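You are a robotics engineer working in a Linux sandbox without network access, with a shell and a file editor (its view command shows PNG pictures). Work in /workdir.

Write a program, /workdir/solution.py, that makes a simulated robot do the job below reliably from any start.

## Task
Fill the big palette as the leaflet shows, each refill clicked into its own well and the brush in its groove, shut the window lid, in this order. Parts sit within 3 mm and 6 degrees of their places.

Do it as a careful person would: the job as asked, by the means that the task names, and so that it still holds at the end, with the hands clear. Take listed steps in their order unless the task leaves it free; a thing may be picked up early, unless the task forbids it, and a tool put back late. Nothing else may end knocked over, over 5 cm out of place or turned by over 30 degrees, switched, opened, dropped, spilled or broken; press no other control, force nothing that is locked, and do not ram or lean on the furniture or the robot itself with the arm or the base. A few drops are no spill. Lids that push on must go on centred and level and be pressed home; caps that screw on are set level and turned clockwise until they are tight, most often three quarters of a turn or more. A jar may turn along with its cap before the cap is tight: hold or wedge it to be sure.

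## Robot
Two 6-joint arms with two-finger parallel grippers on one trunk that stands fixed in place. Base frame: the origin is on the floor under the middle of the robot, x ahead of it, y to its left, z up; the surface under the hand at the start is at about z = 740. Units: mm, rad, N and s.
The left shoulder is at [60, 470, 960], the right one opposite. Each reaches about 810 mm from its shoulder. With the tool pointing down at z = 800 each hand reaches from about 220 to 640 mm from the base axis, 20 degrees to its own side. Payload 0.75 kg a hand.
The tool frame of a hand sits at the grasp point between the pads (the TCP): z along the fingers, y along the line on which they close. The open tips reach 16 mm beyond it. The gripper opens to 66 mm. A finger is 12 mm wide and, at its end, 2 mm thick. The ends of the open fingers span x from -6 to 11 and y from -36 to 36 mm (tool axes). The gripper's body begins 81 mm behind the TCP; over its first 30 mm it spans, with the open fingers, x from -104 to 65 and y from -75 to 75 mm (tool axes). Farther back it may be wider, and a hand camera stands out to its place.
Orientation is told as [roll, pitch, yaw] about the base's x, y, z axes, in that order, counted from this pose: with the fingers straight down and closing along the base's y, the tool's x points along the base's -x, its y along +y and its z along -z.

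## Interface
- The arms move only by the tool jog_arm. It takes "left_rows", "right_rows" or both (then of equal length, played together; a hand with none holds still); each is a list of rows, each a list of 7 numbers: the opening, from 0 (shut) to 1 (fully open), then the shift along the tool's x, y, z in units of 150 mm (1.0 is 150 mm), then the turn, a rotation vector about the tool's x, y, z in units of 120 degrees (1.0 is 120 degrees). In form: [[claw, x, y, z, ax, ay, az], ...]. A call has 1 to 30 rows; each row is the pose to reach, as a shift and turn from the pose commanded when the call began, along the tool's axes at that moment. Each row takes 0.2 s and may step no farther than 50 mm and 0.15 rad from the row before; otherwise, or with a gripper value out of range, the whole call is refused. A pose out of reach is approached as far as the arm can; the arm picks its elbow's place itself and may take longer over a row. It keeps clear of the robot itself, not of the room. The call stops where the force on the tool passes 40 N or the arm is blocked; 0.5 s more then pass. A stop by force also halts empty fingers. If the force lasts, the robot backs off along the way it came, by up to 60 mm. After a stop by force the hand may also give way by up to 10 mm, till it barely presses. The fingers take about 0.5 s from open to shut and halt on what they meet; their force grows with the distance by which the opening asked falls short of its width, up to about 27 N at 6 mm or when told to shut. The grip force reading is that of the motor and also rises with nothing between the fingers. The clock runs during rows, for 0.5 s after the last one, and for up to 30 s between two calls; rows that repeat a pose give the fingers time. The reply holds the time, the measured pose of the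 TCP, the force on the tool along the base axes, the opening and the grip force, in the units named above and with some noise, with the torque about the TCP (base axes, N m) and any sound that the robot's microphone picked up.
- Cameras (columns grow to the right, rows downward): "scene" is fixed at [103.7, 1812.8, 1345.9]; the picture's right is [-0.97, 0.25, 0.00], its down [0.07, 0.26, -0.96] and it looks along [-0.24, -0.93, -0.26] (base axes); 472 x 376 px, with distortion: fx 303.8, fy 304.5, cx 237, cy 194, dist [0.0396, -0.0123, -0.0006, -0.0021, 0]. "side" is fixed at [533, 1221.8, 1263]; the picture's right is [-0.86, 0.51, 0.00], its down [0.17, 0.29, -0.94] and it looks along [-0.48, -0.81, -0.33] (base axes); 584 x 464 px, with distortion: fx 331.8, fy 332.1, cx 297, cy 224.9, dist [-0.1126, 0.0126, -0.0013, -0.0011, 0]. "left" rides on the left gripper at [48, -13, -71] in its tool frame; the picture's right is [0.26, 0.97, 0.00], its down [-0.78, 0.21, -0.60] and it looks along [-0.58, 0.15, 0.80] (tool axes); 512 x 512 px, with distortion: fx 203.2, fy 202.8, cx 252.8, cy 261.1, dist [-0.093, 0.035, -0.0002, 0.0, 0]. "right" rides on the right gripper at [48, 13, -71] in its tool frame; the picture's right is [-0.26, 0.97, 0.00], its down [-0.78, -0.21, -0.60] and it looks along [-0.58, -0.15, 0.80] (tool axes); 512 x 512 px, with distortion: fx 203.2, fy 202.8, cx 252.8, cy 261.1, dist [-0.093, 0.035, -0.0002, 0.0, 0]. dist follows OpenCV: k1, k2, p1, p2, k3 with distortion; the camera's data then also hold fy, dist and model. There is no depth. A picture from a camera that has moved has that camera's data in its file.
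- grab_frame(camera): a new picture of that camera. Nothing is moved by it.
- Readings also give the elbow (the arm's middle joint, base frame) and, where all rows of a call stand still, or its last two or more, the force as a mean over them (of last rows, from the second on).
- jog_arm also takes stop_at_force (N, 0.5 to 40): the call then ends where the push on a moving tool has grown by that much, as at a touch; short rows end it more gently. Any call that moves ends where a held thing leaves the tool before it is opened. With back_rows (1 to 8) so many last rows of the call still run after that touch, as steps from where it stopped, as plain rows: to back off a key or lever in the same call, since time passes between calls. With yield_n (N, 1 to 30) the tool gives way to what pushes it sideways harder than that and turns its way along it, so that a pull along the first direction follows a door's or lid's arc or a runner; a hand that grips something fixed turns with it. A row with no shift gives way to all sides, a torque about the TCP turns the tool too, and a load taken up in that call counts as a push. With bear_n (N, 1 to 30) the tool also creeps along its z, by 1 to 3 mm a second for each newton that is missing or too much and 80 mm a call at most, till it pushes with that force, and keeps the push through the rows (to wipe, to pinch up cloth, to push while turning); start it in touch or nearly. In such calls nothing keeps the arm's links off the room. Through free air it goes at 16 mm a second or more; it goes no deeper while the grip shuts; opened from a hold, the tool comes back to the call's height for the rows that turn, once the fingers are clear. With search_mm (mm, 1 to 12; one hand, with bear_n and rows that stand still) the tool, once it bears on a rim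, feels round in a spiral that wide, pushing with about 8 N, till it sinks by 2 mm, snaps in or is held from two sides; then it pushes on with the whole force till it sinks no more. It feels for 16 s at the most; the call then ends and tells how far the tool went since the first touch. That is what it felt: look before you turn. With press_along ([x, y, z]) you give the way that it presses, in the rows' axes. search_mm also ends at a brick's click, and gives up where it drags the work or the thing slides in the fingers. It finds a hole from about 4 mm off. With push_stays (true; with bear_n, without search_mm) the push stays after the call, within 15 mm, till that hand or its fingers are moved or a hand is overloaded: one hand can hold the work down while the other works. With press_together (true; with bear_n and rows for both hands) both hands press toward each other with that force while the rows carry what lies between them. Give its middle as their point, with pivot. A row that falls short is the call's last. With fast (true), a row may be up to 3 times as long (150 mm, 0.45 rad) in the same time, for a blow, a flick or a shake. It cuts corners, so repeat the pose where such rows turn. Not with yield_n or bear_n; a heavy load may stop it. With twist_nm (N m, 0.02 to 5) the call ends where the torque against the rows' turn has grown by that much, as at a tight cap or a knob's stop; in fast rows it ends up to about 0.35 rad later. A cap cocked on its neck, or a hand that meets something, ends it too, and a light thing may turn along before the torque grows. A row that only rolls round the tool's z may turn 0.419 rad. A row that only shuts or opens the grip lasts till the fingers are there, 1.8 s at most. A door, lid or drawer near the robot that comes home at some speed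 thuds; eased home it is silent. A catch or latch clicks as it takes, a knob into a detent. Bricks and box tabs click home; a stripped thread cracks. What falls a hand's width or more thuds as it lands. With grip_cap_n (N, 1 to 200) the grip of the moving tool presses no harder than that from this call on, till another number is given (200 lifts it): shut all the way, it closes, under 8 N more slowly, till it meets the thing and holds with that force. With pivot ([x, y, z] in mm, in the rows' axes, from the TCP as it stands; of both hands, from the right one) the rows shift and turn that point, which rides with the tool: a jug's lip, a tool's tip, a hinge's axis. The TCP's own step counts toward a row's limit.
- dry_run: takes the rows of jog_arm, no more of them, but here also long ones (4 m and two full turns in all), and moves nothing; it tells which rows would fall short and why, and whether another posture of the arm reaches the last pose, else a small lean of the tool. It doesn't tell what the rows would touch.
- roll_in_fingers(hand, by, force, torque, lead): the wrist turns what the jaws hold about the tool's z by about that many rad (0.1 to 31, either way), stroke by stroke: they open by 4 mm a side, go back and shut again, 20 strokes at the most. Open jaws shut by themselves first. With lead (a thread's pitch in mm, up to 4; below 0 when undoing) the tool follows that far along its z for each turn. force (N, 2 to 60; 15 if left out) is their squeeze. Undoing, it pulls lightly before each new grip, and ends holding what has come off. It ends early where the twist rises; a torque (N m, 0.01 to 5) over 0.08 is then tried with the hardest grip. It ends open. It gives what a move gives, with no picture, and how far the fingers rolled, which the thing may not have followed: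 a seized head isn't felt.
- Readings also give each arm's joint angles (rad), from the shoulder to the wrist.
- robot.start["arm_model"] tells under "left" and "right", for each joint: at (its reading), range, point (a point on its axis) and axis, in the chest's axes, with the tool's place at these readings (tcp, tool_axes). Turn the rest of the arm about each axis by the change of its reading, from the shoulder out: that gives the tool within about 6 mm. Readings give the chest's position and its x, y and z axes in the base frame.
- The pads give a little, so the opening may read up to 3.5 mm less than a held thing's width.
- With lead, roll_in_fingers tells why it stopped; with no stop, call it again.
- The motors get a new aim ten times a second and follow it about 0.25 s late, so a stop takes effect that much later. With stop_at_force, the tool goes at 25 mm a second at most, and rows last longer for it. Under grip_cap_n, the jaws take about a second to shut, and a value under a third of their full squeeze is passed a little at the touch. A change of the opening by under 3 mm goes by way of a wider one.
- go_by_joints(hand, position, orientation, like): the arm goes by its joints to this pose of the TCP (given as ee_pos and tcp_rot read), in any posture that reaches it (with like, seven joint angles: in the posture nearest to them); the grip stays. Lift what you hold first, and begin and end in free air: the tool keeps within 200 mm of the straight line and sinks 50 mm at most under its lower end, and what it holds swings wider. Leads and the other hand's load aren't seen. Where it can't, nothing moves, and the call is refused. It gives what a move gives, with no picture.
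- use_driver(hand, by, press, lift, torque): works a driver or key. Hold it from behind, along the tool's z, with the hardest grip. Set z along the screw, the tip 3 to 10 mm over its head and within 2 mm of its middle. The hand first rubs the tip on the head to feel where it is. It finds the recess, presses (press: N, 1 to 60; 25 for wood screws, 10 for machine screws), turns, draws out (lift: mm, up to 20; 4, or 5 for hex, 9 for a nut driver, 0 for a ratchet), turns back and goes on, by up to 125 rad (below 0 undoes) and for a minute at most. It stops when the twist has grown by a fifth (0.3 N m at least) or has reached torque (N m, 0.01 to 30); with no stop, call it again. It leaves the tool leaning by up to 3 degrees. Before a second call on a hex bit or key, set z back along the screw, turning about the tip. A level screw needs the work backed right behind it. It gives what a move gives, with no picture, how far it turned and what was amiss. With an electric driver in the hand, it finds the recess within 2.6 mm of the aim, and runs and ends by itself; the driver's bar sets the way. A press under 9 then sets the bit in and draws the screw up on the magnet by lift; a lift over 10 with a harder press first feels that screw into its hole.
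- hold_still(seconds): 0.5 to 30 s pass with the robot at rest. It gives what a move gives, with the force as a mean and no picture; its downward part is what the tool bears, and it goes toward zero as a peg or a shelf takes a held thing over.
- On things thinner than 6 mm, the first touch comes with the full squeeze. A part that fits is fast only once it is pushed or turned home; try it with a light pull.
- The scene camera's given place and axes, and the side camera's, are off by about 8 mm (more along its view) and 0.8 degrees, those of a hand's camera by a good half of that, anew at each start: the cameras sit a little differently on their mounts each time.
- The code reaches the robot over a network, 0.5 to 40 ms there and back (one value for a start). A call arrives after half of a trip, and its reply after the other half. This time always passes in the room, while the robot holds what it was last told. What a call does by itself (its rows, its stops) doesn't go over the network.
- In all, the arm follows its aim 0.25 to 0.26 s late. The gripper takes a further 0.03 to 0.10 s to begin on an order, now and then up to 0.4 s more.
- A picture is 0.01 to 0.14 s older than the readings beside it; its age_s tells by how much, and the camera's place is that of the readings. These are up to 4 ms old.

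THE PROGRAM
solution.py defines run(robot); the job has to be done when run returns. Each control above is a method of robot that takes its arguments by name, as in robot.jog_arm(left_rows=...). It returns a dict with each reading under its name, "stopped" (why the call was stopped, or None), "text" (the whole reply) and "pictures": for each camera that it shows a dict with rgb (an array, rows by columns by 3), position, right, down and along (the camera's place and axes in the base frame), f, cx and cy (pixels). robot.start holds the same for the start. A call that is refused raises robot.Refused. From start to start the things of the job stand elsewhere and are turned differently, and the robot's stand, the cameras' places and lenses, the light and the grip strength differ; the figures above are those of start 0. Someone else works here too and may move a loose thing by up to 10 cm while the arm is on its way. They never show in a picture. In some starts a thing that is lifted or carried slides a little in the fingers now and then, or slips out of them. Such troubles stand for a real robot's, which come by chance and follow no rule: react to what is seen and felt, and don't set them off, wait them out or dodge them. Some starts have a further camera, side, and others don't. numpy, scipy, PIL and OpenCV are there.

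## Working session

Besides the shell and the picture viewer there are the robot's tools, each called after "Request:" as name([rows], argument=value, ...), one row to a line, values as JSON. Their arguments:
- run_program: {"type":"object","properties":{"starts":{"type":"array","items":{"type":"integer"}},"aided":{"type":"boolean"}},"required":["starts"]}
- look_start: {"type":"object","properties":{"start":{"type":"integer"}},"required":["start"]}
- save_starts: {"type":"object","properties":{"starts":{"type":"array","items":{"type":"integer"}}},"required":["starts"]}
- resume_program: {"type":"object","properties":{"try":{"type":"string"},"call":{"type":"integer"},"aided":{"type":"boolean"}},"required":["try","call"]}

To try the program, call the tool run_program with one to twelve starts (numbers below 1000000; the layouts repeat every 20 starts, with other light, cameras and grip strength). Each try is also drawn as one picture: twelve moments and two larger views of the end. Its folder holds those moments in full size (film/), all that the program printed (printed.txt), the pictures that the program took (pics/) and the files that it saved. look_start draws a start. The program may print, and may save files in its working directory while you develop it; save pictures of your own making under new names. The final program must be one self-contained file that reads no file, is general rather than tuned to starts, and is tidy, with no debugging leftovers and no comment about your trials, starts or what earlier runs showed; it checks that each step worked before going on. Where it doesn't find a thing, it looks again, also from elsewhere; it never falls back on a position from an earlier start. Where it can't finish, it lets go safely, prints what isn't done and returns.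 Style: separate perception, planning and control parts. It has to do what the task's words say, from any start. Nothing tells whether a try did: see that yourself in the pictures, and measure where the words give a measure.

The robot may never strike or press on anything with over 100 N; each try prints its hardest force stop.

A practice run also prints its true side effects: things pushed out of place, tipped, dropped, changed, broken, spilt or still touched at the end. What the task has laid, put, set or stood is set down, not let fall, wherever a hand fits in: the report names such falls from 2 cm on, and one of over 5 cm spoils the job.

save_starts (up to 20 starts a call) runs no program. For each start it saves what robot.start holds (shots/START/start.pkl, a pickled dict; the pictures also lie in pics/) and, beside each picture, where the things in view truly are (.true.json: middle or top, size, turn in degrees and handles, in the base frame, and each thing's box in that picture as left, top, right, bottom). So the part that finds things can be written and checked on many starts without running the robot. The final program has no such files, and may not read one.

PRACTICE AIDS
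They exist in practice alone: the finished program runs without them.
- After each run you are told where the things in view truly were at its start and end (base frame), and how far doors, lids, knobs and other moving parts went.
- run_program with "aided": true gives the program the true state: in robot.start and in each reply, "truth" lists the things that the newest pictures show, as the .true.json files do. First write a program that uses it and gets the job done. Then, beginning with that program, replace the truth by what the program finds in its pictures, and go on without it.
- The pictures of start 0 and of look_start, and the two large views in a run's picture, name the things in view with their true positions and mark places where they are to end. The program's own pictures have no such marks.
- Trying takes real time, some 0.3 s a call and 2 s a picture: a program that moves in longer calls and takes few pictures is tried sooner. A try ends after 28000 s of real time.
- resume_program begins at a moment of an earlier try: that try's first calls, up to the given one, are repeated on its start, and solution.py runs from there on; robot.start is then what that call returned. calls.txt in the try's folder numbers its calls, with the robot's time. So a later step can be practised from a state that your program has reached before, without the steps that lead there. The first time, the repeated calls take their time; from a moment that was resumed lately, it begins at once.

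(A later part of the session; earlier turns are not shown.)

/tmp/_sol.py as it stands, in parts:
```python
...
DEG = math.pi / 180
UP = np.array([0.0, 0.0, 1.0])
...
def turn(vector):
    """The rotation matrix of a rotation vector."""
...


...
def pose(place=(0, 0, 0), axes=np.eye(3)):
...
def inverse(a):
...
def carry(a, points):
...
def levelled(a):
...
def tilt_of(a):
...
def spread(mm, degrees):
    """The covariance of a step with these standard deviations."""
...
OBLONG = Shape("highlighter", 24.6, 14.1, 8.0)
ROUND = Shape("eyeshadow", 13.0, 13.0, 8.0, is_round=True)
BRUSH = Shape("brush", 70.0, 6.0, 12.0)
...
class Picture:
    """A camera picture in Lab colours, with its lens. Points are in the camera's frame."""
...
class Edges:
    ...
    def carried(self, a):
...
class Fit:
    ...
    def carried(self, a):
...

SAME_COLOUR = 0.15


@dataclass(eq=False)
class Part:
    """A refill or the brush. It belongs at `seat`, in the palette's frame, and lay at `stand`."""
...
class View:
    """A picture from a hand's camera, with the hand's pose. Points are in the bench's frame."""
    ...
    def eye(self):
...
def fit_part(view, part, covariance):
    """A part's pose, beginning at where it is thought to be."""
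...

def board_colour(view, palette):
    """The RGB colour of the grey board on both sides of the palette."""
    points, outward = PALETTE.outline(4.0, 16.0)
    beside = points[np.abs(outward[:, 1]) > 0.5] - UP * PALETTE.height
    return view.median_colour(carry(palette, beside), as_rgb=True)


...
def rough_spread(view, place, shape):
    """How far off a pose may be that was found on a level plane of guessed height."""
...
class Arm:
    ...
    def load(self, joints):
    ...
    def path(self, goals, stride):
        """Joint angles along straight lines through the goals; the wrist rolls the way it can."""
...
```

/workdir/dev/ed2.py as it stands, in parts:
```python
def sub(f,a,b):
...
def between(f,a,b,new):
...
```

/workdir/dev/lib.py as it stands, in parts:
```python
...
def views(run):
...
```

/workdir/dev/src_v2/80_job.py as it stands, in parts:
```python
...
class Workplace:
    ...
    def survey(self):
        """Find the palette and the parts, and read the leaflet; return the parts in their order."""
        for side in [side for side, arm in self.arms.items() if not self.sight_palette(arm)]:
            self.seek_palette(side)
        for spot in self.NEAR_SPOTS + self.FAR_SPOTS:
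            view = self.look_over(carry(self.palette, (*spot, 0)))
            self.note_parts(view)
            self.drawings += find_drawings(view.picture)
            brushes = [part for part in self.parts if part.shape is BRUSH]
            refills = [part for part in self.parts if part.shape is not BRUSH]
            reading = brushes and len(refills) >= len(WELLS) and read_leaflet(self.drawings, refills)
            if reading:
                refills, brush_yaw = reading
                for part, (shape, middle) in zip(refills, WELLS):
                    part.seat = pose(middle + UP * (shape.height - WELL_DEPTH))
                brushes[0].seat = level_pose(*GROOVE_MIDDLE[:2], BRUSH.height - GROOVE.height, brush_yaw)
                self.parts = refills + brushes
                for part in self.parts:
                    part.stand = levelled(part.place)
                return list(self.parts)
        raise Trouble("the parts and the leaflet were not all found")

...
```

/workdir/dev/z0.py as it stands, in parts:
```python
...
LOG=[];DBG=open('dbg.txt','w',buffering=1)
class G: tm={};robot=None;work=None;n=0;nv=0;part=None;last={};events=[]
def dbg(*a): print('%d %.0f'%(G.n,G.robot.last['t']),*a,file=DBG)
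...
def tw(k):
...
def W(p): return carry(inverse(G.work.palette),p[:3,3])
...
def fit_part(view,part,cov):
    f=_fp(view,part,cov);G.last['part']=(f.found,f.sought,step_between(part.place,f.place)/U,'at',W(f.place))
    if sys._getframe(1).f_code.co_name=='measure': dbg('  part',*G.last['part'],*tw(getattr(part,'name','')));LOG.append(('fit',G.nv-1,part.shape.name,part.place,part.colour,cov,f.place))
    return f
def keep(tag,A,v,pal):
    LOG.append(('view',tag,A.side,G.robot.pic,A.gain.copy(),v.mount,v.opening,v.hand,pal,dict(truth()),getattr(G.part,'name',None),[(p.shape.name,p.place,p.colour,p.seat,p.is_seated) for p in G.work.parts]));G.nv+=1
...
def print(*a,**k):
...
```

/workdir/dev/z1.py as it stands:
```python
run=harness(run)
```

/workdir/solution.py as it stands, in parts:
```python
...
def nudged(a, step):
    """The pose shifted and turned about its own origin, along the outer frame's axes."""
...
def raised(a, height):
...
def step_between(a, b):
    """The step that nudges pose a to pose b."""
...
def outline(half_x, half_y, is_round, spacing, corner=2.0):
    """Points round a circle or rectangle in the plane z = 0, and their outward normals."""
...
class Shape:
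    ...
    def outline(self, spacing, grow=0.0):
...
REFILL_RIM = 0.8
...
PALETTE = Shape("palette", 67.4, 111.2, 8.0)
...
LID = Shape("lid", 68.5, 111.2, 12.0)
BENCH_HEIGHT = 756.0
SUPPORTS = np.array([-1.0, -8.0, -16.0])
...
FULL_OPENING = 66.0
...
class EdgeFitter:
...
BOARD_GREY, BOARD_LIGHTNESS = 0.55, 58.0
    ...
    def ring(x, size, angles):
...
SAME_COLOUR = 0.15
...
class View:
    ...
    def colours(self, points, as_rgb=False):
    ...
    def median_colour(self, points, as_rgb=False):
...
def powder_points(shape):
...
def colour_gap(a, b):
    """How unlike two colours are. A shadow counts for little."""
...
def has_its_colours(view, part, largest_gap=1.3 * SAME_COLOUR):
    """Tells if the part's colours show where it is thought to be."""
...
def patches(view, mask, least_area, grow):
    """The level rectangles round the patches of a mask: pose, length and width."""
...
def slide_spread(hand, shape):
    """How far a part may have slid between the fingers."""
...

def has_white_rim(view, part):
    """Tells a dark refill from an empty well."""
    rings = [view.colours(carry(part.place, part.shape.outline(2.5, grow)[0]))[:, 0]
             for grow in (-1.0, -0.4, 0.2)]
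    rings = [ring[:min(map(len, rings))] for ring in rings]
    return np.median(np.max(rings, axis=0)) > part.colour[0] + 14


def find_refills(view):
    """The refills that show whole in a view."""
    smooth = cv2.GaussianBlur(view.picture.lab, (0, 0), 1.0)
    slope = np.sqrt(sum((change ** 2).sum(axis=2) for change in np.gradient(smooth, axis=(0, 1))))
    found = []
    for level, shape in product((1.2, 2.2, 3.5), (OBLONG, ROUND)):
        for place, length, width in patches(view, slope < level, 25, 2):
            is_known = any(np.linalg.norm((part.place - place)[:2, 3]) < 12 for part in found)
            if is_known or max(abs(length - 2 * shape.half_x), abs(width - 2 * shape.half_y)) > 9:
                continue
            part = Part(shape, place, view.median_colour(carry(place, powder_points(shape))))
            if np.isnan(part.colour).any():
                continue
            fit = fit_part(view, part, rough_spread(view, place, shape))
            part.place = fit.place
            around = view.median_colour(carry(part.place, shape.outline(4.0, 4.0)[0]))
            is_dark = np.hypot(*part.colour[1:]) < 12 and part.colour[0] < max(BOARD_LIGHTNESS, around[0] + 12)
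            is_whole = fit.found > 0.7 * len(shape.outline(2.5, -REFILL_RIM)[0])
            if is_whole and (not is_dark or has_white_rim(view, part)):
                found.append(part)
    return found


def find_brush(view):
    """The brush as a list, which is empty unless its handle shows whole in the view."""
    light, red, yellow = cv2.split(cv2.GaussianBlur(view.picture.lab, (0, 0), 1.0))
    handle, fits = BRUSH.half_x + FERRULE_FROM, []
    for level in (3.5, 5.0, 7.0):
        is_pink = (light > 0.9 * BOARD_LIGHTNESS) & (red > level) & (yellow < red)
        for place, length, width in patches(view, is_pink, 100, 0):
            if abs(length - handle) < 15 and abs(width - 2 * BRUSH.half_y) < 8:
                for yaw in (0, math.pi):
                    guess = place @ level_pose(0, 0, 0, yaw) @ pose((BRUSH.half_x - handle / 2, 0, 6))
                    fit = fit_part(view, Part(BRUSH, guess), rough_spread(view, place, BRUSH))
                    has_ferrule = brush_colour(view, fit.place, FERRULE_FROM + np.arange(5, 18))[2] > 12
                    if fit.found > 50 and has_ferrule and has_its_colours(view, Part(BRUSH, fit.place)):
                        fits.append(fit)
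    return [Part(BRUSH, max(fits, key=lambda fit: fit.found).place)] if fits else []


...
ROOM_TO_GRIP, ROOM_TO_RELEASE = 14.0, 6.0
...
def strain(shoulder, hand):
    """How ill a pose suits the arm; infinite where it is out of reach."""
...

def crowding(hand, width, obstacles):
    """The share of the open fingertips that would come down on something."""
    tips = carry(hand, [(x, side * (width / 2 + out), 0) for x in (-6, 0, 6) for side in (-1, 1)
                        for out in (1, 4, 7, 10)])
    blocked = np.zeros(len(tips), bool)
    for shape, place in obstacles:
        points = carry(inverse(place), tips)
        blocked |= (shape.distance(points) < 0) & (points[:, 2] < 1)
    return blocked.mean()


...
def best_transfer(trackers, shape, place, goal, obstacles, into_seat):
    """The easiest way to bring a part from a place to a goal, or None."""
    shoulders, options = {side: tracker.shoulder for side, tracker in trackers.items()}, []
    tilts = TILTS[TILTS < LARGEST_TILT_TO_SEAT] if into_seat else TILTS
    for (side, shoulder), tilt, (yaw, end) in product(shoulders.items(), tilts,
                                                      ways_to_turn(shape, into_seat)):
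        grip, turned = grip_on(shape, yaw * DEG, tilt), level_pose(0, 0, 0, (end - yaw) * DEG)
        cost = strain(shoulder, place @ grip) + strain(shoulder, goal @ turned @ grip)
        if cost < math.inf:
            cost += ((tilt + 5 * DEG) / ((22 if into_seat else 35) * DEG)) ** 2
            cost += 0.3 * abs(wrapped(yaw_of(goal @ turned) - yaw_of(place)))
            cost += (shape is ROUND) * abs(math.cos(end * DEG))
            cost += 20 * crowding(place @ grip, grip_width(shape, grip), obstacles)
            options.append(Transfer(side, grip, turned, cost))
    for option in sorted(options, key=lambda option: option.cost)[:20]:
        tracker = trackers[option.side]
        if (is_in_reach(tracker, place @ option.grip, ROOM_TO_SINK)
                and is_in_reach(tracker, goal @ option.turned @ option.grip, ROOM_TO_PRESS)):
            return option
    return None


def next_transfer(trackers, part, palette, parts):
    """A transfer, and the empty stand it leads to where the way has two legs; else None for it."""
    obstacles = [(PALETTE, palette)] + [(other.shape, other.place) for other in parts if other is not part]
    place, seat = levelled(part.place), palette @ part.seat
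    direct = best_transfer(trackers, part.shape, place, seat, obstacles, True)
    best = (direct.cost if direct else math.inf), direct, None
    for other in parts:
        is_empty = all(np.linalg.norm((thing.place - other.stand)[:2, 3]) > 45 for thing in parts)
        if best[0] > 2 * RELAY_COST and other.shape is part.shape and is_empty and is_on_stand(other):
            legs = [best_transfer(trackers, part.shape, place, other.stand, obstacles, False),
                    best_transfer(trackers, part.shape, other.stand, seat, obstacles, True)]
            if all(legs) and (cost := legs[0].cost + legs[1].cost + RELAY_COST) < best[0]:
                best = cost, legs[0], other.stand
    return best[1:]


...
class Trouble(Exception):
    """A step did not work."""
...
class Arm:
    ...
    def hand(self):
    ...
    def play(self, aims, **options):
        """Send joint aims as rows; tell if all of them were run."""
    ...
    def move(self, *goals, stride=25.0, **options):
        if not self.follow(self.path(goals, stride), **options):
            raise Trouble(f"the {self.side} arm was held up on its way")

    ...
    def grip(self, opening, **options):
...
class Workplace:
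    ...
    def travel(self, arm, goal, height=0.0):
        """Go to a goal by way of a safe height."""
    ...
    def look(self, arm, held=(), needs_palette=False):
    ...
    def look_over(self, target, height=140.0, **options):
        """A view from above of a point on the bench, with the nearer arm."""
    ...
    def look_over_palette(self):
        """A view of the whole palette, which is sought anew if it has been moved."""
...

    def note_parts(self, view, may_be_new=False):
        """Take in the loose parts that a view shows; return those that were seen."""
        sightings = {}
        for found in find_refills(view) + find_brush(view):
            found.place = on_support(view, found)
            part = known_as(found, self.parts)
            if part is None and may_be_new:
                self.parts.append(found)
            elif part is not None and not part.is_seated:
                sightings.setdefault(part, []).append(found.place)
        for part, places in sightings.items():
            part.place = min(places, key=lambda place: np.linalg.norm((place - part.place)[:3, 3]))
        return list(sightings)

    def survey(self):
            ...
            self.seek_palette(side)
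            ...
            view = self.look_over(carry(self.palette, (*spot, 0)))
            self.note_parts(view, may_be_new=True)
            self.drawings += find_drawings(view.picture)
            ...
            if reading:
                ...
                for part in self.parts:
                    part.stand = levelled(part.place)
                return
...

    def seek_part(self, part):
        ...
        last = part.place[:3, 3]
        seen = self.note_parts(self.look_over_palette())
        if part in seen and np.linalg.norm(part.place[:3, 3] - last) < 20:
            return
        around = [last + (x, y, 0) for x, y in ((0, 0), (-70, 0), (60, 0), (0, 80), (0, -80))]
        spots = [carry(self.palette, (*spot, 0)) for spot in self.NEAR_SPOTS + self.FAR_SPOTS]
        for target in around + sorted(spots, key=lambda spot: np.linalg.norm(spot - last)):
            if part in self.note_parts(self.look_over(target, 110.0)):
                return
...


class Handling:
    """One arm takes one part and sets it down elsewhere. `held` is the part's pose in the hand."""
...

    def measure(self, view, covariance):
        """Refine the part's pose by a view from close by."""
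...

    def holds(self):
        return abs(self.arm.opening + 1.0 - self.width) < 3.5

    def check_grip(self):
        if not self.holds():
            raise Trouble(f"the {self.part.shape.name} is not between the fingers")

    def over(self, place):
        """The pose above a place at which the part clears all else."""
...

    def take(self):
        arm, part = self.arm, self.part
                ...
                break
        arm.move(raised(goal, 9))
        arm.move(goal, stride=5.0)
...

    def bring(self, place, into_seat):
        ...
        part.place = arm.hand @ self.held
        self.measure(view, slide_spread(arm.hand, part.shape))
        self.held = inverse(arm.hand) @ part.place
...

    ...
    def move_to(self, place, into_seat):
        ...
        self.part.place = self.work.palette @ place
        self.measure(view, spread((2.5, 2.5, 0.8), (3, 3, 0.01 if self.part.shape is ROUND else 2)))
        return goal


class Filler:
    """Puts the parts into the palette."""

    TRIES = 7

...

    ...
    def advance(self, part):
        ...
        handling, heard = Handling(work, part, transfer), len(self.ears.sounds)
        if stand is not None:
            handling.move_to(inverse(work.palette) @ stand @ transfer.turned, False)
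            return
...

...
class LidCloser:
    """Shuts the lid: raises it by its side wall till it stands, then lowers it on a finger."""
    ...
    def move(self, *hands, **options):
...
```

```bash
cd /workdir; ls runs/022_start30 runs/022_start30/pics | head -80; head -c 7000 runs/022_start30/dbg.txt; cat dev/d1.py dev/lib.py
```

```text
runs/022_start30:
calls.txt
dbg.txt
film
film.png
log.pkl
pics
printed.txt
solution.py

runs/022_start30/pics:
000_left.json
000_left.png
000_right.json
000_right.png
000_scene.json
000_scene.png
000_side.json
000_side.png
001_left.json
001_left.png
002_right.json
002_right.png
006_right.json
006_right.png
009_right.json
009_right.png
011_right.json
011_right.png
016_left.json
016_left.png
019_left.json
019_left.png
027_left.json
027_left.png
045_left.json
045_left.png
055_left.json
055_left.png
070_right.json
070_right.png
073_right.json
073_right.png
088_right.json
088_right.png
090_right.json
090_right.png
106_right.json
106_right.png
109_right.json
109_right.png
117_right.json
117_right.png
120_right.json
120_right.png
128_right.json
128_right.png
131_right.json
131_right.png
140_right.json
140_right.png
142_right.json
142_right.png
1 0 sight#0 left True (array([313.8, -57.1,   0. ]), -2.0) [1.29, 1.42, 1.54]
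2 0 sight#1 right True (array([313.8, -57.1,   0. ]), -2.0) [1.15, 1.19, 1.27]
5 12  look#2 look_over r [  23.6 -195.3  140.5] 269 280 [ 2.8  0.7  1.4 -0.1  0.1 -0.1] [307.0, -60.0, 754.0]
7 15  look#3 look_over r [ 136.8 -201.   139.6] 18 20 [-0.5 -3.3  0.   0.   0.1  0. ] [307.0, -60.0, 754.0]
9 19  look#4 look_over r [ 68.5 -84.4 139. ] 383 387 [ 2.1 -1.2 -0.4 -0.1  0.1 -0. ] [307.0, -60.0, 754.0]
13 28  look#5 look_over l [ 29.1 193.3 139.7] 213 242 [ 2.8  0.3  0.7 -0.2  0.2  0.1] [307.0, -60.0, 754.0]
13 28   found pearl [ 69.9 232.1   7. ] T [ 70. 232.   7.] -90.0 0
13 28   found gold [-20.4 165.2   7. ] T [-20. 165.   7.] -90.0 0
13 28   found copper [160.5 232.2   7. ] T [160. 232.   7.] -90.0 0
13 28   found rose [160.7 164.9   7. ] T [160. 165.   7.] -90.0 0
13 28   found lilac [-20.3 232.2   7. ] T [-20. 232.   7.] -90.0 0
13 28   found bronze [ 69.9 165.    7. ] T [ 70. 165.   7.] -90.0 0
13 28   found ivory [  69.6 -212.7    7. ] T [  70. -212.    7.] 90.0 0
13 28   found peach [ 103.5 -152.     7. ] T [ 104. -152.    7.] 90.0 0
13 28   found cherry [ 138.2 -208.5    7. ] T [ 138. -212.    7.] 90.0 0
13 28   found plum [ -32.1 -151.6    7. ] T [ -32. -152.    7.] 90.0 0
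13 28   found navy [   1.8 -211.5    7. ] T [   2. -212.    7.] 90.0 0
13 28   found moss [ 171.7 -152.2    7. ] T [ 172. -152.    7.] 90.0 0
13 28   found charcoal [  35.6 -151.9    7. ] T [  36. -152.    7.] 90.0 0
13 28   found brush [  69.7 -270.4   11. ] T [  70. -270.   11.] 0.0 0
13 28 PLAN pearl left tilt 1 yaw -92 cost 1.0 
15 34  look#6 take l [ 68.9 228.   30.1] 58 80 [-0.1  1.1  0.  -0.3 -0.1  0.1] [307.0, -60.0, 754.0]
15 34   part 59 60 [ 0.4  1.4 -1.   1.3  0.2  0.4] at [ 70.3 233.5   6. ] T [ 70. 232.   7.] -90.0 0
17 36   settle True [-1.1 -1.  -0.7 -0.1 -0.4 -0.3]
18 38   grip 0 48.4
22 43  look#7 bring l [-33.8  87.    8. ] 192 255 [ 2.  -1.7 -0.3  0.2  0.2 -0. ] [307.0, -60.0, 754.0]
22 43   part 43 43 [ 0.2  0.5  0.9 -0.8 -0.  -0.4] at [-33.5  86.6  16.3] T [-34.  87.  17.] -90.0 1
22 43   held [-0.2  0.2 -8.4] 48.4
28 49   settle False [-1.1  1.4 -0.3  0.5  0.8  0.2]
30 52   push 2 [0.7 0.  4.1] F [-3.5, 7.8, 7.4] T [-36.  87.  11.] -90.0 1
31 53   push 2 [ 0.6 -0.2  4.1] F [1.9, -7.3, 4.7] T [-36.  87.  11.] -90.0 1
32 54   push 3 [ 0.5 -0.2  4.1] F [0.0, 0.9, 7.2] T [-36.  87.  11.] -90.0 1
33 55   push 4 [ 0.5 -0.1  4.1] F [-2.5, 5.4, 8.2] T [-36.  87.  11.] -90.0 1
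35 57   grip 55.2 54.7
37 58  look#8 move_to l [-35.9  86.8  27.6] 274 329 [-0.   0.1  0.3  0.2  0.   0.1] [307.0, -60.0, 754.0]
37 58   part 60 60 [ 0.6  0.2  0.5 -0.7  0.2  0.4] at [-35.4  86.9   6. ] T [-36.  87.   7.] -90.0 0
38 63   grip 0 0.0
39 64   settle True [ 0.9 -0.9 -0.7  0.  -0.1 -0.2]
40 65    heard snap follow
41 66   push 7 [ 0.8 -0.5  0.4] F [0.8, -2.5, 9.6] T [-36.  87.   6.] -90.0 0
43 68 PLAN gold left tilt 5 yaw -92 cost 1.3 
45 70  look#9 take l [-21.1 166.4  23.6] 196 260 [ 0.1  0.4 -0.3 -0.   0.  -0.1] [307.0, -60.0, 754.0]
45 70   part 58 58 [ 0.3 -0.1 -0.   0.6 -0.3  0.2] at [-20.2 165.6   7. ] T [-20. 165.   7.] -90.0 0
47 72   settle True [ 1.  -0.2  0.2  0.1 -0.2  0.2]
48 74   grip 0 48.6
50 78 STOP stopped in row 7 (left hand): the held thing left the tool; the commanded pose is now the measured one
51 79   grip 55.2 55.1
52 80 PRINT Looking again: the left arm was held up on its way.
56 91  look#10 look_over r [ 24.8   1.5 109.4] 535 595 [ 0.1 -0.7 -0.2 -0.1  0.  -0.1] [307.0, -60.0, 754.0]
56 91 PLAN gold right tilt 6 yaw 88 cost 1.3 
58 97  look#11 take r [-32.8  66.   28.2] 209 277 [-0.1 -0.1  0.2 -0.3 -0.   0.1] [307.0, -60.0, 754.0]
58 97   part 44 58 [ 1.  -4.5 11.5  1.2  0.4 -0.3] at [-35.3  60.8  18.5] T [-36.  66.  11.] -90.0 24
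65 104   settle True [ 1.1  0.7  0.3 -0.3 -0.5 -0.2]
66 109   grip 0 0.0
67 111   grip 55.2 55.8
68 112 PRINT Looking again: the highlighter is not between the fingers.
70 117  look#12 look_over r [ 19.7   3.  109.6] 546 603 [ 0.1  0.1  0.  -0.1  0.   0. ] [307.0, -60.0, 754.0]
70 117 PLAN gold right tilt 6 yaw 88 cost 1.3 
72 123  look#13 take r [-34.5  68.6  28.9] 212 278 [-0.1 -0.3  0.  -0.1 -0.   0. ] [307.0, -60.0, 754.0]
72 123   part 43 58 [ 0.8 -4.  11.2  1.1  0.4 -0.1] at [-35.4  61.2  18.2] T [-36.  66.  11.] -90.0 24
80 131   settle False [ 0.8 -0.1  1.4 -0.  -0.4 -0. ]
81 136   grip 0 0.2
82 137   grip 55.2 55.6
83 138 PRINT Looking again: the highlighter is not between the fingers.
85 143  look#14 look_over r [ 18.4   3.  108.6] 535 601 [ 0.   0.5 -0.  -0.  -0.  -0. ] [307.0, -60.0, 754.0]
85 143 PLAN gold right tilt 6 yaw 88 cost 1.3 
87 148  look#15 take r [-33.7  66.6  28.9] 215 279 [ 0.2 -0.6  0.1 -0.1 -0.1 -0. ] [307.0, -60.0, 754.0]
87 148   part 43 58 [ 0.7 -4.3 11.7  1.2  0.3 -0.1] at [-35.4  60.8  18.7] T [-36.  66.  11.] -90.0 24
89 151   settle True [ 0.5  0.1  0.3 -0.2 -0.  -0.1]
90 155   grip 0 0.0
91 157   grip 55.2 55.3
92 159 PRINT Looking again: the highlighter is not between the fingers.
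94 163  look#16 look_over r [ 18.4   2.3 110.5] 540 605 [-0.2 -0.  -0.  -0.   0.   0. ] [307.0, -60.0, 754.0]
94 163 PLAN gold right tilt 6 yaw 88 cost 1.3 
96 169  look#17 take r [-34.6  67.   28. ] 212 277 [ 0.1 -0.1  0.1 -0.  -0.  -0. ] [307.0, -60.0, 754.0]
96 169   part 42 58 [ 0.7 -4.6 11.8  1.2  0.4 -0.2] at [-35.4  60.7  18.8] T [-36.  66.  11.] -90.0 24
98 171   settle True [ 0.2  0.1 -0.6  0.  -0.1  0. ]
99 176   grip 0 0.3
100 177   grip 55.2 55.2
101 178 PRINT Looking again: the highlighter is not between the fingers.
103 183  look#18 look_over r [ 18.7   0.4 109.2] 533 601 [-0.  -0.2  0.  -0.   0.  -0. ] [307.0, -60.0, 754.0]
103 183 PLAN gold right tilt 6 yaw 88 cost 1.3 
105 189  look#19 take r [-34.4  68.6  29.2] 211 277 [ 0.   0.3  0.1 -0.  -0.   0. ] [307.0, -60.0, 754.0]
105 189   part 43 58 [ 0.7 -4.3 11.   1.1  0.3 -0. ] at [-35.5  61.3  18. ] T [-36.  66.  11.] -90.0 24
108 192   settle True [ 0.1 -0.2  0.5 -0.3 -0.2  0.2]
109 196   grip 0 0.4
110 198   grip 55.2 55.2
111 199 PRINT Looking again: the highlighter is not between the fingers.
113 204  look#20 look_over r [ 20.9   2.2 108.6] 535 603 [-0.  -0.1 -0.1 -0.   0.  -0. ] [307.0, -60.0, 754.0]
113 204 PLAN gold right tilt 6 yaw 88 cost 1.3 
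115 209  look#21 take r [-34.   67.7  29.8] 207 278 [-0.2  0.  -0.1 -0.   0.   0. ] [307.0, -60.0, 754.0]
115 209   part 43 58 [ 0.9 -4.5 11.6  1.2  0.3 -0.1] at [-35.4  60.9  18.6] T [-36.  66.  11.] -90.0 24
118 213   settle True [ 0.5 -0.4  0.  -0.1 -0.2  0.1]
119 217   grip 0 0.6
120 218   grip 55.2 55.3
121 220 PRINT Looking again: the highlighter is not between the fingers.
121 220 PRINT Not done: one highlighter would not go into its place. Parts not in place: 13. The lid is not shut.
from lib import *
import sys
def show(run,i,s=1.5):
    L=pickle.load(open(f'/workdir/runs/{run}/log.pkl','rb'))
    V=list(views(run));v=V[i]
    im=cv2.resize(im8(v),None,fx=s,fy=s,interpolation=cv2.INTER_CUBIC)
    for l in L:
        if l[0]=='fit' and l[1]==i:
            shape={x.name:x for x in(OBLONG,ROUND,BRUSH)}[l[2]]
            for place,col in((l[3],(255,0,0)),(l[6],(0,0,255))):
                e=brush_edges(carry(inverse(place),v.eye)) if shape is BRUSH else refill_edges(shape,l[4])
                P=carry(place,e.points);P=P[v.shows(P)]
                draw(v.picture,carry(inverse(v.camera),P),s,im,col)
    return im
if __name__=='__main__':
    a=[x.split(':') for x in sys.argv[1:]]
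    mont([show(r,int(i)) for r,i in a],'../v/a.png',2)
import glob,sys,pickle,time
sys.path.insert(0,'/workdir/dev')
_src=''.join(open(f).read() for f in sorted(glob.glob('/workdir/src/*.py')))
open('/tmp/_sol.py','w').write(_src)
sys.path.insert(0,'/tmp')
from _sol import *
import _sol
from mont import mont,gam
np.set_printoptions(precision=2, suppress=True, linewidth=200)
def bgr(pic): return (np.clip(cv2.cvtColor(pic.lab,cv2.COLOR_Lab2BGR),0,1)**0.7*255).astype(np.uint8)
def draw(pic,pts,s=2,im=None,col=(0,0,255)):
    if im is None: im=cv2.resize(bgr(pic),None,fx=s,fy=s,interpolation=cv2.INTER_CUBIC)
    for u in pic.project(pts[pic.shows(pts)]): cv2.circle(im,tuple((((u+.5)*s-.5)*16).astype(int)),13,col,-1,cv2.LINE_AA,4)
    return im
def views(run):
    for l in pickle.load(open(f'/workdir/runs/{run}/log.pkl','rb')):
        if l[0]=='view':
            v=View(Picture(l[3],l[4]),l[5],l[6],l[7]);v.tag,v.side,v.pal,v.extra=l[1],l[2],l[8],l[9:];yield v
def im8(v): return (np.clip(v.picture.rgb[...,::-1],0,1)*255).astype(np.uint8)
LAY=dict(pearl=(70,232),gold=(-20,165),copper=(160,232),rose=(160,165),lilac=(-20,232),bronze=(70,165),ivory=(70,-212),peach=(104,-152),cherry=(138,-212),plum=(-32,-152),navy=(2,-212),moss=(172,-152),charcoal=(36,-152))
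def nearest(p):
    k=min(LAY,key=lambda k:np.linalg.norm(p[:2]-LAY[k]));return k,np.r_[p[:2]-LAY[k],p[2]-7]
```

```bash
cd /workdir/dev; python d1.py 022_start30:10 022_start30:11; grep -n "left the tool" -r ../runs/*/dbg.txt | head; python - <<'E'
import pickle
L=pickle.load(open('/workdir/runs/022_start30/log.pkl','rb'))
C=[l for l in L if l[0]=='call']
for l in C:
    if l[3]['stopped']: print(l[1],{k:(len(v) if isinstance(v,list) else v) for k,v in l[2].items()},{k:v for k,v in l[3].items() if k!='truth'})
E
```

```text
../runs/022_start30/dbg.txt:46:50 78 STOP stopped in row 7 (left hand): the held thing left the tool; the commanded pose is now the measured one
jog_arm {'left_rows': 7} {'stopped': 'stopped in row 7 (left hand): the held thing left the tool; the commanded pose is now the measured one', 't': 77.8, 'left_ee_pos': [266.4, -19.3, 788.4], 'left_tcp_rot': [0.065, -0.079, -1.665], 'left_wrist_force': [0.4, -0.2, 1.0], 'left_ft_torque': [-0.02, 0.04, -0.04], 'left_grip_width': 30.4, 'left_grasp_force': 0.0, 'left_joint angles': [1.18, 0.764, 0.0, 1.323, -0.024, 0.955, -0.471], 'left_elbow': [155.6, 237.7, 1135.2], 'right_ee_pos': [392.9, -471.6, 1048.0], 'right_tcp_rot': [0.007, 0.031, 0.0], 'right_wrist_force': [0.6, 0.1, 0.0], 'right_ft_torque': [0.05, 0.01, -0.06], 'right_grip_width': 66.1, 'right_grasp_force': 0.0, 'right_joint angles': [-0.009, -0.066, 0.0, 1.689, 0.005, 1.552, -0.009], 'right_elbow': [100.6, -469.9, 1264.2], "left joints allow a turn about the tool's z of": [2.443, -3.491], 'chest position': [0.1, -0.1, 960.0], 'chest axes': [[1.0, 0.0, 0.0], [0.0, 1.0, 0.0], [0.0, 0.0, 1.0]], 'stopped in row 7 (left hand)': 'the held thing left the tool; the commanded pose is now the measured one'}
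```

View /workdir/v/a.png

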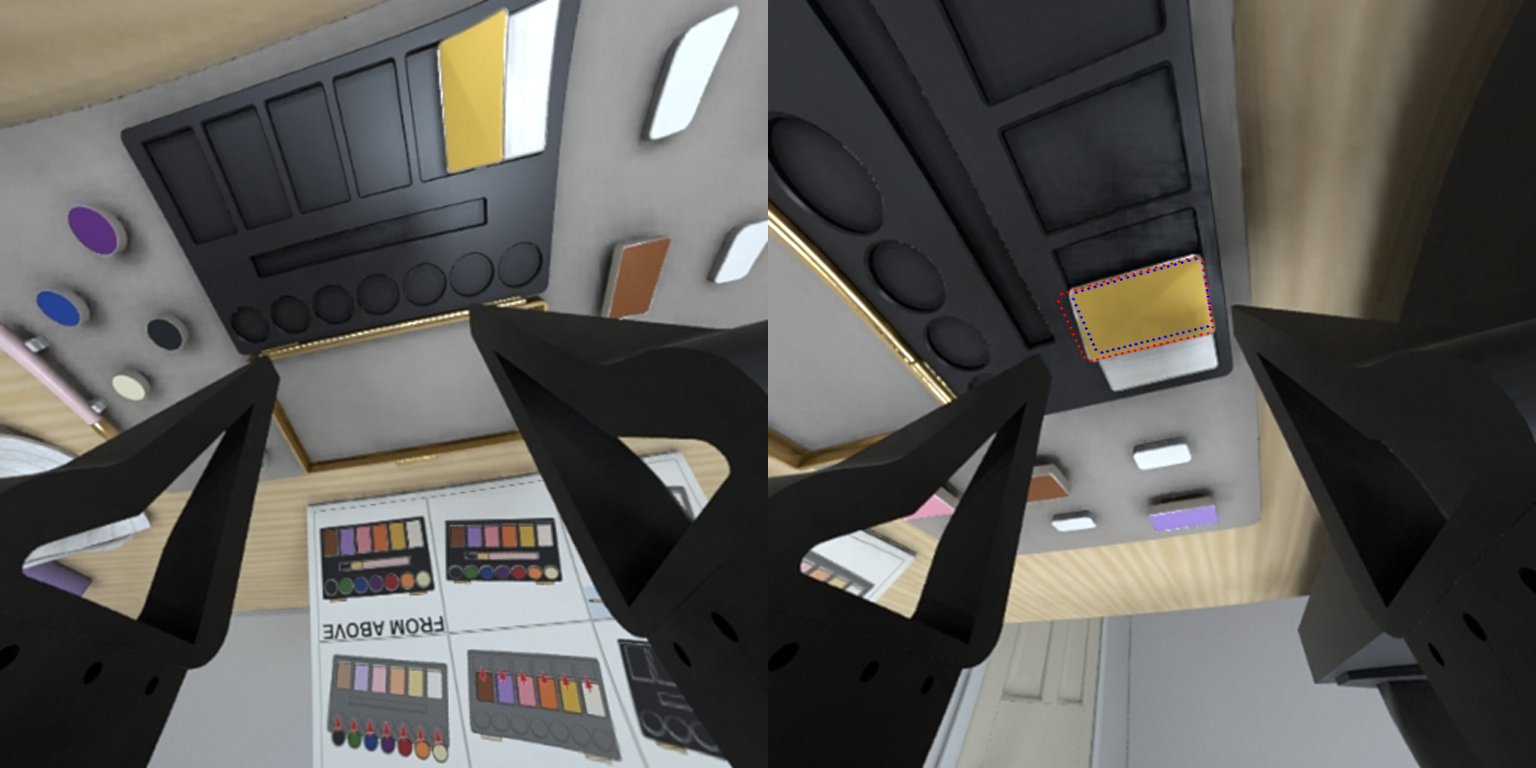

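```bash
cd /workdir/dev; cat ed2.py sumr.py; cat > f1.py <<'E'
from lib import *
def leanings(shape):
    if shape is BRUSH: return [(0, lean*DEG, 0) for lean in (0,-8,8)], (0.5,5,0)
    return [(0,0,0)]+[(22*DEG*math.cos(a),22*DEG*math.sin(a),0) for a in np.arange(6)*60*DEG], (8,8,0)
def fit_leaning(views, part):
    leans,degrees=leanings(part.shape)
    res=[]
    for lean in leans:
        guess=levelled(part.place)@pose(axes=turn(lean))
        fit=Fit(guess,rough_spread(views[0],guess,part.shape)+Fit(np.eye(4),spread(0,degrees)).carried(guess).covariance)
        fits=[]
        for view in views*2:
            fit=fit_part(view,replace(part,place=fit.place),fit.covariance+spread(0.4,(0.5,0.5,0.5*(part.shape is not ROUND))));fits.append(fit)
        res.append(replace(fit,found=sum(f.found for f in fits[-len(views):]),sought=sum(f.sought for f in fits[-len(views):])))
    return res
V=list(views('022_start30'))
P=V[10].extra[2][1];part=Part(OBLONG,P[1],P[2])
part.place=V[11].extra[2][1][1]
for vs in ([10],[11],[10,11],[11,10],[12,13]):
    t=time.time();r=fit_leaning([V[i] for i in vs],part);print(vs,time.time()-t)
    for f in r: print('   ',f.found,f.sought,carry(inverse(V[10].pal),f.place[:3,3]),round(tilt_of(f.place)/DEG),f.place[:2,2])
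E
python f1.py
```

```text
def sub(f,a,b):
    f='/workdir/'+f if '/' in f else __import__('glob').glob(f'/workdir/src/{f}*')[0]
    s=open(f).read();assert s.count(a)==1,(f,a,s.count(a));open(f,'w').write(s.replace(a,b))
def between(f,a,b,new):
    f='/workdir/'+f if '/' in f else __import__('glob').glob(f'/workdir/src/{f}*')[0]
    s=open(f).read();i=s.index(a);j=s.index(b,i) if b else len(s);open(f,'w').write(s[:i]+new+s[j:])
import sys,re
for run in sys.argv[1:]:
    print(run);cur=None
    for l in open(f'/workdir/runs/{run}/dbg.txt'):
        w=l.split()
        if len(w)<3: continue
        f=lambda s:[float(x) for x in s.split()]
        br=re.findall(r'\[([^\]]*)\]',l)
        if w[2]=='PLAN':
            if cur: print(cur)
            cur='%s %s %s t%s y%s%s|'%(w[1],w[3][:4],w[4][0],w[6],w[8],' RELAY' if 'RELAY' in l else '')
        elif cur is None: continue
        elif w[2]=='part' and len(br)>2:
            a,t=f(br[1]),f(br[2]);cur+=' e(%.0f %.0f %.1f)'%tuple(x-y for x,y in zip(a,t))
        elif w[2]=='held': h=f(br[0]);cur+=' H(%.1f %.1f)'%(h[0],h[2])
        elif w[2]=='settle' and w[3]=='False': cur+=' SF(%.1f %.1f %.1f)'%tuple(f(br[0])[:3])
        elif w[2]=='push': cur+=' p%s(%.1f %.1f %.1f)'%(w[3],*f(br[0]))
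        elif w[2]=='heard': cur+=' '+''.join(w[3:-1]).upper()
        elif w[2]=='PRINT': cur+=' !!'+' '.join(w[5:])
        elif w[2]in('MOVED','STOP'): cur+=' '+' '.join(w[2:])
    print(cur)
[10] 0.6635150909423828
    52 58 [-36.04  64.25  11.1 ] 4 [-0.06 -0.04]
    50 58 [-36.08  63.65  13.65] 4 [-0.07  0.02]
    50 58 [-36.01  63.64  13.67] 7 [-0.12  0.02]
    58 58 [-36.2   64.15  10.19] 22 [-0.04 -0.37]
    58 58 [-36.03  64.08  10.38] 25 [-0.01 -0.42]
    55 58 [-35.97  64.65   8.99] 12 [ 0.07 -0.19]
    52 58 [-35.82  64.35  10.93] 4 [ 0.06 -0.03]
[11] 0.5601339340209961
    58 58 [-35.93  64.    10.79] 20 [-0.02 -0.34]
    50 58 [-35.7   63.27  12.91] 11 [ 0.02 -0.2 ]
    52 58 [-35.89  63.67  11.82] 15 [-0.01 -0.25]
    58 58 [-36.01  64.08  10.5 ] 21 [-0.04 -0.36]
    58 58 [-35.93  64.01  10.46] 24 [-0.02 -0.41]
    58 58 [-35.87  63.98  10.8 ] 20 [ 0.   -0.35]
    52 58 [-35.65  63.26  12.93] 12 [ 0.04 -0.2 ]
[10, 11] 1.0388267040252686
    82 116 [-36.12  63.85  11.25] 8 [-0.08 -0.12]
    76 116 [-36.05  63.55  12.04] 5 [-0.07 -0.05]
    77 116 [-36.13  63.69  11.37] 7 [-0.1  -0.06]
    116 116 [-35.96  64.04  10.48] 23 [-0.03 -0.4 ]
    116 116 [-35.92  63.98  10.52] 25 [-0.02 -0.42]
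    114 116 [-35.9   64.08  10.5 ] 22 [-0.01 -0.37]
    86 116 [-35.75  63.78  11.43] 8 [ 0.05 -0.13]
[11, 10] 0.9954259395599365
    116 116 [-36.05  64.1   10.49] 22 [-0.02 -0.38]
    105 116 [-35.98  64.    11.16] 15 [-0.01 -0.26]
    109 116 [-36.05  64.09  10.74] 19 [-0.03 -0.32]
    116 116 [-36.06  64.07  10.5 ] 23 [-0.03 -0.4 ]
    116 116 [-36.01  64.03  10.54] 25 [-0.02 -0.42]
    116 116 [-36.01  64.08  10.5 ] 23 [-0.01 -0.39]
    108 116 [-35.98  64.07  10.84] 17 [-0.01 -0.29]
[12, 13] 1.1387577056884766
    88 116 [-36.19  64.04  11.06] 10 [-0.07 -0.16]
    76 116 [-36.15  63.36  12.65] 5 [-0.08 -0.05]
    79 116 [-36.23  63.68  11.62] 8 [-0.12 -0.06]
    116 116 [-36.03  64.11  10.51] 23 [-0.03 -0.39]
    116 116 [-35.98  64.05  10.57] 24 [-0.02 -0.41]
    116 116 [-35.95  64.13  10.55] 22 [-0.01 -0.37]
    91 116 [-35.72  63.61  12.06] 9 [ 0.09 -0.13]
```

```bash
cd /workdir; cp -r src dev/src_v3; cd dev; cat > /tmp/e.py <<'E'
import sys;sys.path.insert(0,'/workdir/dev')
from ed2 import *
sub('50','''def board_colour(view, palette):''','''def fit_lying(view, part):
    """A loose part's pose: level, unless it shows clearly better leaning on something."""
    def fit_from(place, degrees):
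        sway = Fit(place, spread((2, 2, 0), (degrees * (part.shape is not BRUSH), degrees, 0)))
        return fit_part(view, replace(part, place=place), rough_spread(view, place, part.shape)
                        + sway.carried(levelled(place)).covariance)

    start = levelled(part.place)
    level = fit_from(start, 0)
    if level.share < 0.95:
        leans = BRUSH_LEANS if part.shape is BRUSH else REFILL_LEANS
        best = max((fit_from(start @ pose(axes=turn(lean)), 8) for lean in leans), key=lambda fit: fit.found)
        best = fit_from(best.place, 8)
        if best.share > level.share + 0.08 and best.found > level.found and tilt_of(best.place) > 4 * DEG:
            return best
    return replace(level, place=levelled(level.place))


def board_colour(view, palette):''')
sub('50','''SAME_COLOUR = 0.15
''','''SAME_COLOUR = 0.15
REFILL_LEANS = [(0, 0, 0)] + [turn(UP * way * DEG)[0] * 22 * DEG for way in range(0, 360, 60)]
BRUSH_LEANS = [(0, lean * DEG, 0) for lean in (-8, 0, 8)]
''')
E
python /tmp/e.py; cat > f2.py <<'E'
from lib import *
import collections
R=[]
for d in sorted(glob.glob('/workdir/runs/022_*')):
    run=d.split('/')[-1]
    L=pickle.load(open(f'{d}/log.pkl','rb'));V=[l for l in L if l[0]=='view']
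    for l in L:
        if l[0]=='fit' and V[l[1]][1]=='take':
            w=V[l[1]];v=View(Picture(w[3],w[4]),w[5],w[6],w[7])
            shape={x.name:x for x in(OBLONG,ROUND,BRUSH)}[l[2]]
            f=fit_lying(v,Part(shape,l[3],l[4]))
            R.append(f.share)
            if tilt_of(f.place)>0.01 or f.share<0.9: print(run,l[1],w[10],f.found,f.sought,round(tilt_of(f.place)/DEG),(f.place-l[6])[:3,3])
print(len(R),np.percentile(R,[0,5,25,50]))
E
python f2.py
```

```text
022_start30 11 gold 58 58 23 [-0.53  3.11 -7.96]
022_start30 13 gold 58 58 24 [-0.4   2.79 -7.61]
022_start30 15 gold 58 58 24 [-0.48  3.2  -8.08]
022_start30 17 gold 58 58 23 [-0.46  3.25 -8.18]
022_start30 19 gold 58 58 24 [-0.35  2.7  -7.41]
022_start30 21 gold 58 58 24 [-0.41  3.08 -7.96]
138 [0.95 1.   1.   1.  ]
```

```bash
cd /workdir/dev; cat > /tmp/e.py <<'E'
import sys;sys.path.insert(0,'/workdir/dev')
from ed2 import *
between('50','def find_refills(view):','def find_brush(view):','''def find_refills(view, dropped=None):
    """The refills that show whole in a view. One that was dropped may lean on something."""
    smooth = cv2.GaussianBlur(view.picture.lab, (0, 0), 1.0)
    slope = np.sqrt(sum((change ** 2).sum(axis=2) for change in np.gradient(smooth, axis=(0, 1))))
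    found = []
    for level, shape in product((1.2, 2.2, 3.5), (OBLONG, ROUND)):
        for place, length, width in patches(view, slope < level, 25, 2):
            misfit = max(abs(length - 2 * shape.half_x), abs(width - 2 * shape.half_y))
            if misfit > 14 or any(np.linalg.norm((part.place - place)[:2, 3]) < 12 for part in found):
                continue
            part = Part(shape, place, view.median_colour(carry(place, powder_points(shape))))
            if dropped and dropped.shape is shape and colour_gap(dropped.colour, part.colour) < SAME_COLOUR:
                fit = fit_lying(view, part)
            elif misfit < 9 and not np.isnan(part.colour).any():
                fit = fit_part(view, part, rough_spread(view, place, shape))
                fit.place = levelled(fit.place)
            else:
                continue
            part.place = fit.place
            if fit.found > 0.7 * len(shape.outline(2.5, -REFILL_RIM)[0]) and not is_hollow(view, part):
                found.append(part)
    return found


''')
between('50','def has_white_rim(view, part):','def find_refills','''def is_hollow(view, part):
    """Tells an empty well from a dark refill, which has a white rim."""
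    around = view.median_colour(carry(part.place, part.shape.outline(4.0, 4.0)[0]))
    if np.hypot(*part.colour[1:]) > 12 or part.colour[0] > max(BOARD_LIGHTNESS, around[0] + 12):
        return False
    rings = [view.colours(carry(part.place, part.shape.outline(2.5, grow)[0]))[:, 0]
             for grow in (-1.0, -0.4, 0.2)]
    rings = [ring[:min(map(len, rings))] for ring in rings]
    return np.median(np.max(rings, axis=0)) < part.colour[0] + 14


''')
sub('50','''    return [Part(BRUSH, max(fits, key=lambda fit: fit.found).place)] if fits else []''','''    return [Part(BRUSH, levelled(max(fits, key=lambda fit: fit.found).place))] if fits else []''')
sub('20','''BENCH_HEIGHT = 756.0''','''OPEN_LID_WALLS = ([(Shape("wall", 2.5, LID.half_y, LID.height), pose((x, 0, 4))) for x in (72, 208)]
                  + [(Shape("wall", LID.half_x, 2.5, LID.height), pose((140, y, 4))) for y in (-110, 110)])
BENCH_HEIGHT = 756.0''')
sub('60','''        cost = strain(shoulder, place @ grip) + strain(shoulder, goal @ turned @ grip)
        if cost < math.inf:
            cost += ((tilt + 5 * DEG) / ((22 if into_seat else 35) * DEG)) ** 2
''','''        hands = place @ grip, goal @ turned @ grip
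        cost = sum(strain(shoulder, hand) for hand in hands)
        if cost < math.inf:
            cost += sum(lean_cost(hand, (31 if into_seat else 49) * DEG) for hand in hands)
''')
sub('60','''def crowding(hand''','''def lean_cost(hand, allowance):
    """A hand is best nearly upright, and its fingertips level with each other."""
    return ((math.asin(-hand[2, 0]) + 5 * DEG) / allowance) ** 2 + (hand[2, 1] / (12 * DEG)) ** 2


def crowding(hand''')
sub('60','''    obstacles = [(PALETTE, palette)] + [(other.shape, other.place) for other in parts if other is not part]
    place, seat = levelled(part.place), palette @ part.seat
''','''    obstacles = ([(PALETTE, palette)] + [(wall, palette @ place) for wall, place in OPEN_LID_WALLS]
                 + [(other.shape, other.place) for other in parts if other is not part]
                 + [(other.shape, raised(other.stand, -other.shape.height)) for other in parts])
    place, seat = part.place, palette @ part.seat
''')
sub('70','''            raise Trouble(f"the {self.side} arm was held up on its way")''','''            raise Trouble(f"the {self.side} arm did not get to its goal")''')
sub('80','''    def note_parts(self, view, may_be_new=False):
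        """Take in the loose parts that a view shows; return those that were seen."""
        sightings = {}
        for found in find_refills(view) + find_brush(view):''','''    def note_parts(self, view, sought=None):
        """Take in the loose parts that a view shows; tell if the sought one is among them."""
        sightings = {}
        for found in find_refills(view, sought) + find_brush(view):''')
sub('80','part is None and may_be_new:','part is None and sought is None:')
sub('80','        return list(sightings)','        return sought in sightings')
sub('80','self.note_parts(view, may_be_new=True)','self.note_parts(view)')
sub('80','''                    part.stand = levelled(part.place)''','''                    part.stand = part.place''')
sub('80','''        seen = self.note_parts(self.look_over_palette())
        if part in seen and np.linalg.norm(part.place[:3, 3] - last) < 20:
            return
''','''        if self.note_parts(self.look_over_palette(), part) and np.linalg.norm(part.place[:3, 3] - last) < 20:
            return
        last = part.place[:3, 3]
''')
sub('80','if part in self.note_parts(self.look_over(target, 110.0)):','if self.note_parts(self.look_over(target, 110.0), part):')
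between('80','    def measure(self, view, covariance):','    def holds(self):','''    def accept(self, view, fit):
        """Take a fit, in a view from close by, as the part's pose."""
        part = self.part
        if fit.found < 15 or fit.share < 0.6 or not has_its_colours(view, replace(part, place=fit.place)):
            raise Trouble(f"the {part.shape.name} is not where it should be")
        part.place = fit.place

''')
between('80','    def take(self):','        arm.move(raised(goal, 9))','''    def approach(self):
        """Look at the part from just above; tell if it lies as the grip was planned for."""
        arm, part, planned = self.arm, self.part, self.part.place
        arm.claw = (self.width + ROOM_TO_GRIP) / FULL_OPENING
        self.work.travel(arm, raised(planned @ self.grip, self.HOVER))
        view = self.work.look(arm)
        self.accept(view, fit_lying(view, part))
        return np.linalg.norm((part.place - planned)[:3, 3]) < 8 and tilt_of(inverse(planned) @ part.place) < 10 * DEG

    def take(self):
        arm, part, goal = self.arm, self.part, self.part.place @ self.grip
''')
sub('80','self.measure(view, slide_spread(arm.hand, part.shape))','self.accept(view, fit_part(view, part, slide_spread(arm.hand, part.shape)))')
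sub('80','''        self.measure(view, spread((2.5, 2.5, 0.8), (3, 3, 0.01 if self.part.shape is ROUND else 2)))
''','''        doubt = spread((2.5, 2.5, 0.8), (3, 3, 0.01 if self.part.shape is ROUND else 2))
        self.accept(view, fit_part(view, self.part, doubt))
''')
sub('80','''        if stand is not None:
            handling''','''        if not handling.approach():
            return
        if stand is not None:
            handling''')
sub('80','''            raise Trouble(f"the {self.part.shape.name} is not between the fingers")''','''            raise Trouble(f"the {self.part.shape.name} is not between the fingers")''')
sub('80','TRIES = 7','TRIES = 10')
sub('dev/z0.py',"""    if sys._getframe(1).f_code.co_name=='measure': dbg('  part',*G.last['part'],*tw(getattr(part,'name','')));LOG.append(('fit',G.nv-1,part.shape.name,part.place,part.colour,cov,f.place))
    return f
""","""    return f
_acc=Handling.accept
def _accept(s,view,f):
    part=s.part;dbg('  part',f.found,f.sought,step_between(part.place,f.place)/U,'at',W(f.place),*tw(getattr(part,'name','')),'lean',round(tilt_of(f.place)/DEG));LOG.append(('fit',G.nv-1,part.shape.name,part.place,part.colour,None,f.place));_acc(s,view,f)
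Handling.accept=_accept
""")
E
python /tmp/e.py; cat > z3.py <<'E'
import random
_bring=Handling.bring;_seat=Filler.seat;RND=random.Random()
def bring(s,place,into):
    part,arm=s.part,s.arm
    if not hasattr(part,'dropped'):
        part.dropped=True;RND.seed(int(G.robot.last['t']*10)+7*int(arm.joints[0]*1e4))
        u=RND.random();goal=s.work.palette@place
        a,b=s.over(part.place),s.over(goal)
        arm.move(a@inverse(s.held),stride=8.0)
        st=step_between(a,b)*min(1.0,u*1.1)
        arm.move(nudged(a,st)@inverse(s.held),stride=20.0)
        part.place=arm.hand@s.held;arm.grip(s.width+8);arm.play([arm.aim]*3);G.robot.grab_frame(camera=arm.side)
        dbg('PRINT DROP u=%.2f'%u,W(part.place),*tw(part.name))
        raise Trouble('dropped')
    return _bring(s,place,into)
Handling.bring=bring
def seat(s,part):
    try: _seat(s,part)
    except Trouble as t:
        print('GAVE UP',part.name,t,*tw(part.name));part.is_seated=True;G.events.append('FAIL '+part.name)
Filler.seat=seat
def fill(s):
    for part in s.work.parts: s.seat(part)
    s.work.look_over_palette()
Filler.fill=fill
LidCloser.shut=lambda s:0
_p2=print
def print(*a,**k):
    if 'file' in k or not str(a[0]).startswith('Looking'): _p2(*a,**k)
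    else: dbg('PRINT',*a)
E
cd ..; cat src/*.py dev/z0.py dev/z3.py dev/z1.py > solution.py; python -c "import solution"; cd dev; python c4.py 022_start30 022_start8 022_start22 2>&1 | tail -8
```

```text
022_start8 2 32 True [('0.19', '0.13', 'peach'), ('0.19', '0.14', 'cherry'), ('0.19', '0.14', 'peach')]
022_start8 3 11 True [('0.2', '0.16', 'peach'), ('0.2', '0.16', 'peach'), ('0.2', '0.17', 'peach')]
022_start8 4 34 True [('0.19', '0.14', 'peach'), ('0.19', '0.14', 'peach'), ('0.2', '0.13', 'peach')]
022_start8 5 4 None [('1.43', '1.42', 'lilac'), ('1.63', '1.61', 'plum'), ('1.75', '1.69', 'ivory')]
022_start22 2 5 None [('1.3', '1.26', 'pearl'), ('1.39', '1.35', 'bronze'), ('1.64', '1.57', 'navy')]
022_start22 3 0 None []
022_start22 4 10 True [('0.16', '0.14', 'cherry'), ('0.17', '0.14', 'cherry'), ('0.17', '0.14', 'cherry')]
022_start22 5 13 None [('0.96', '0.93', 'pearl'), ('1.26', '1.22', 'gold'), ('1.31', '1.29', 'peach')]
```

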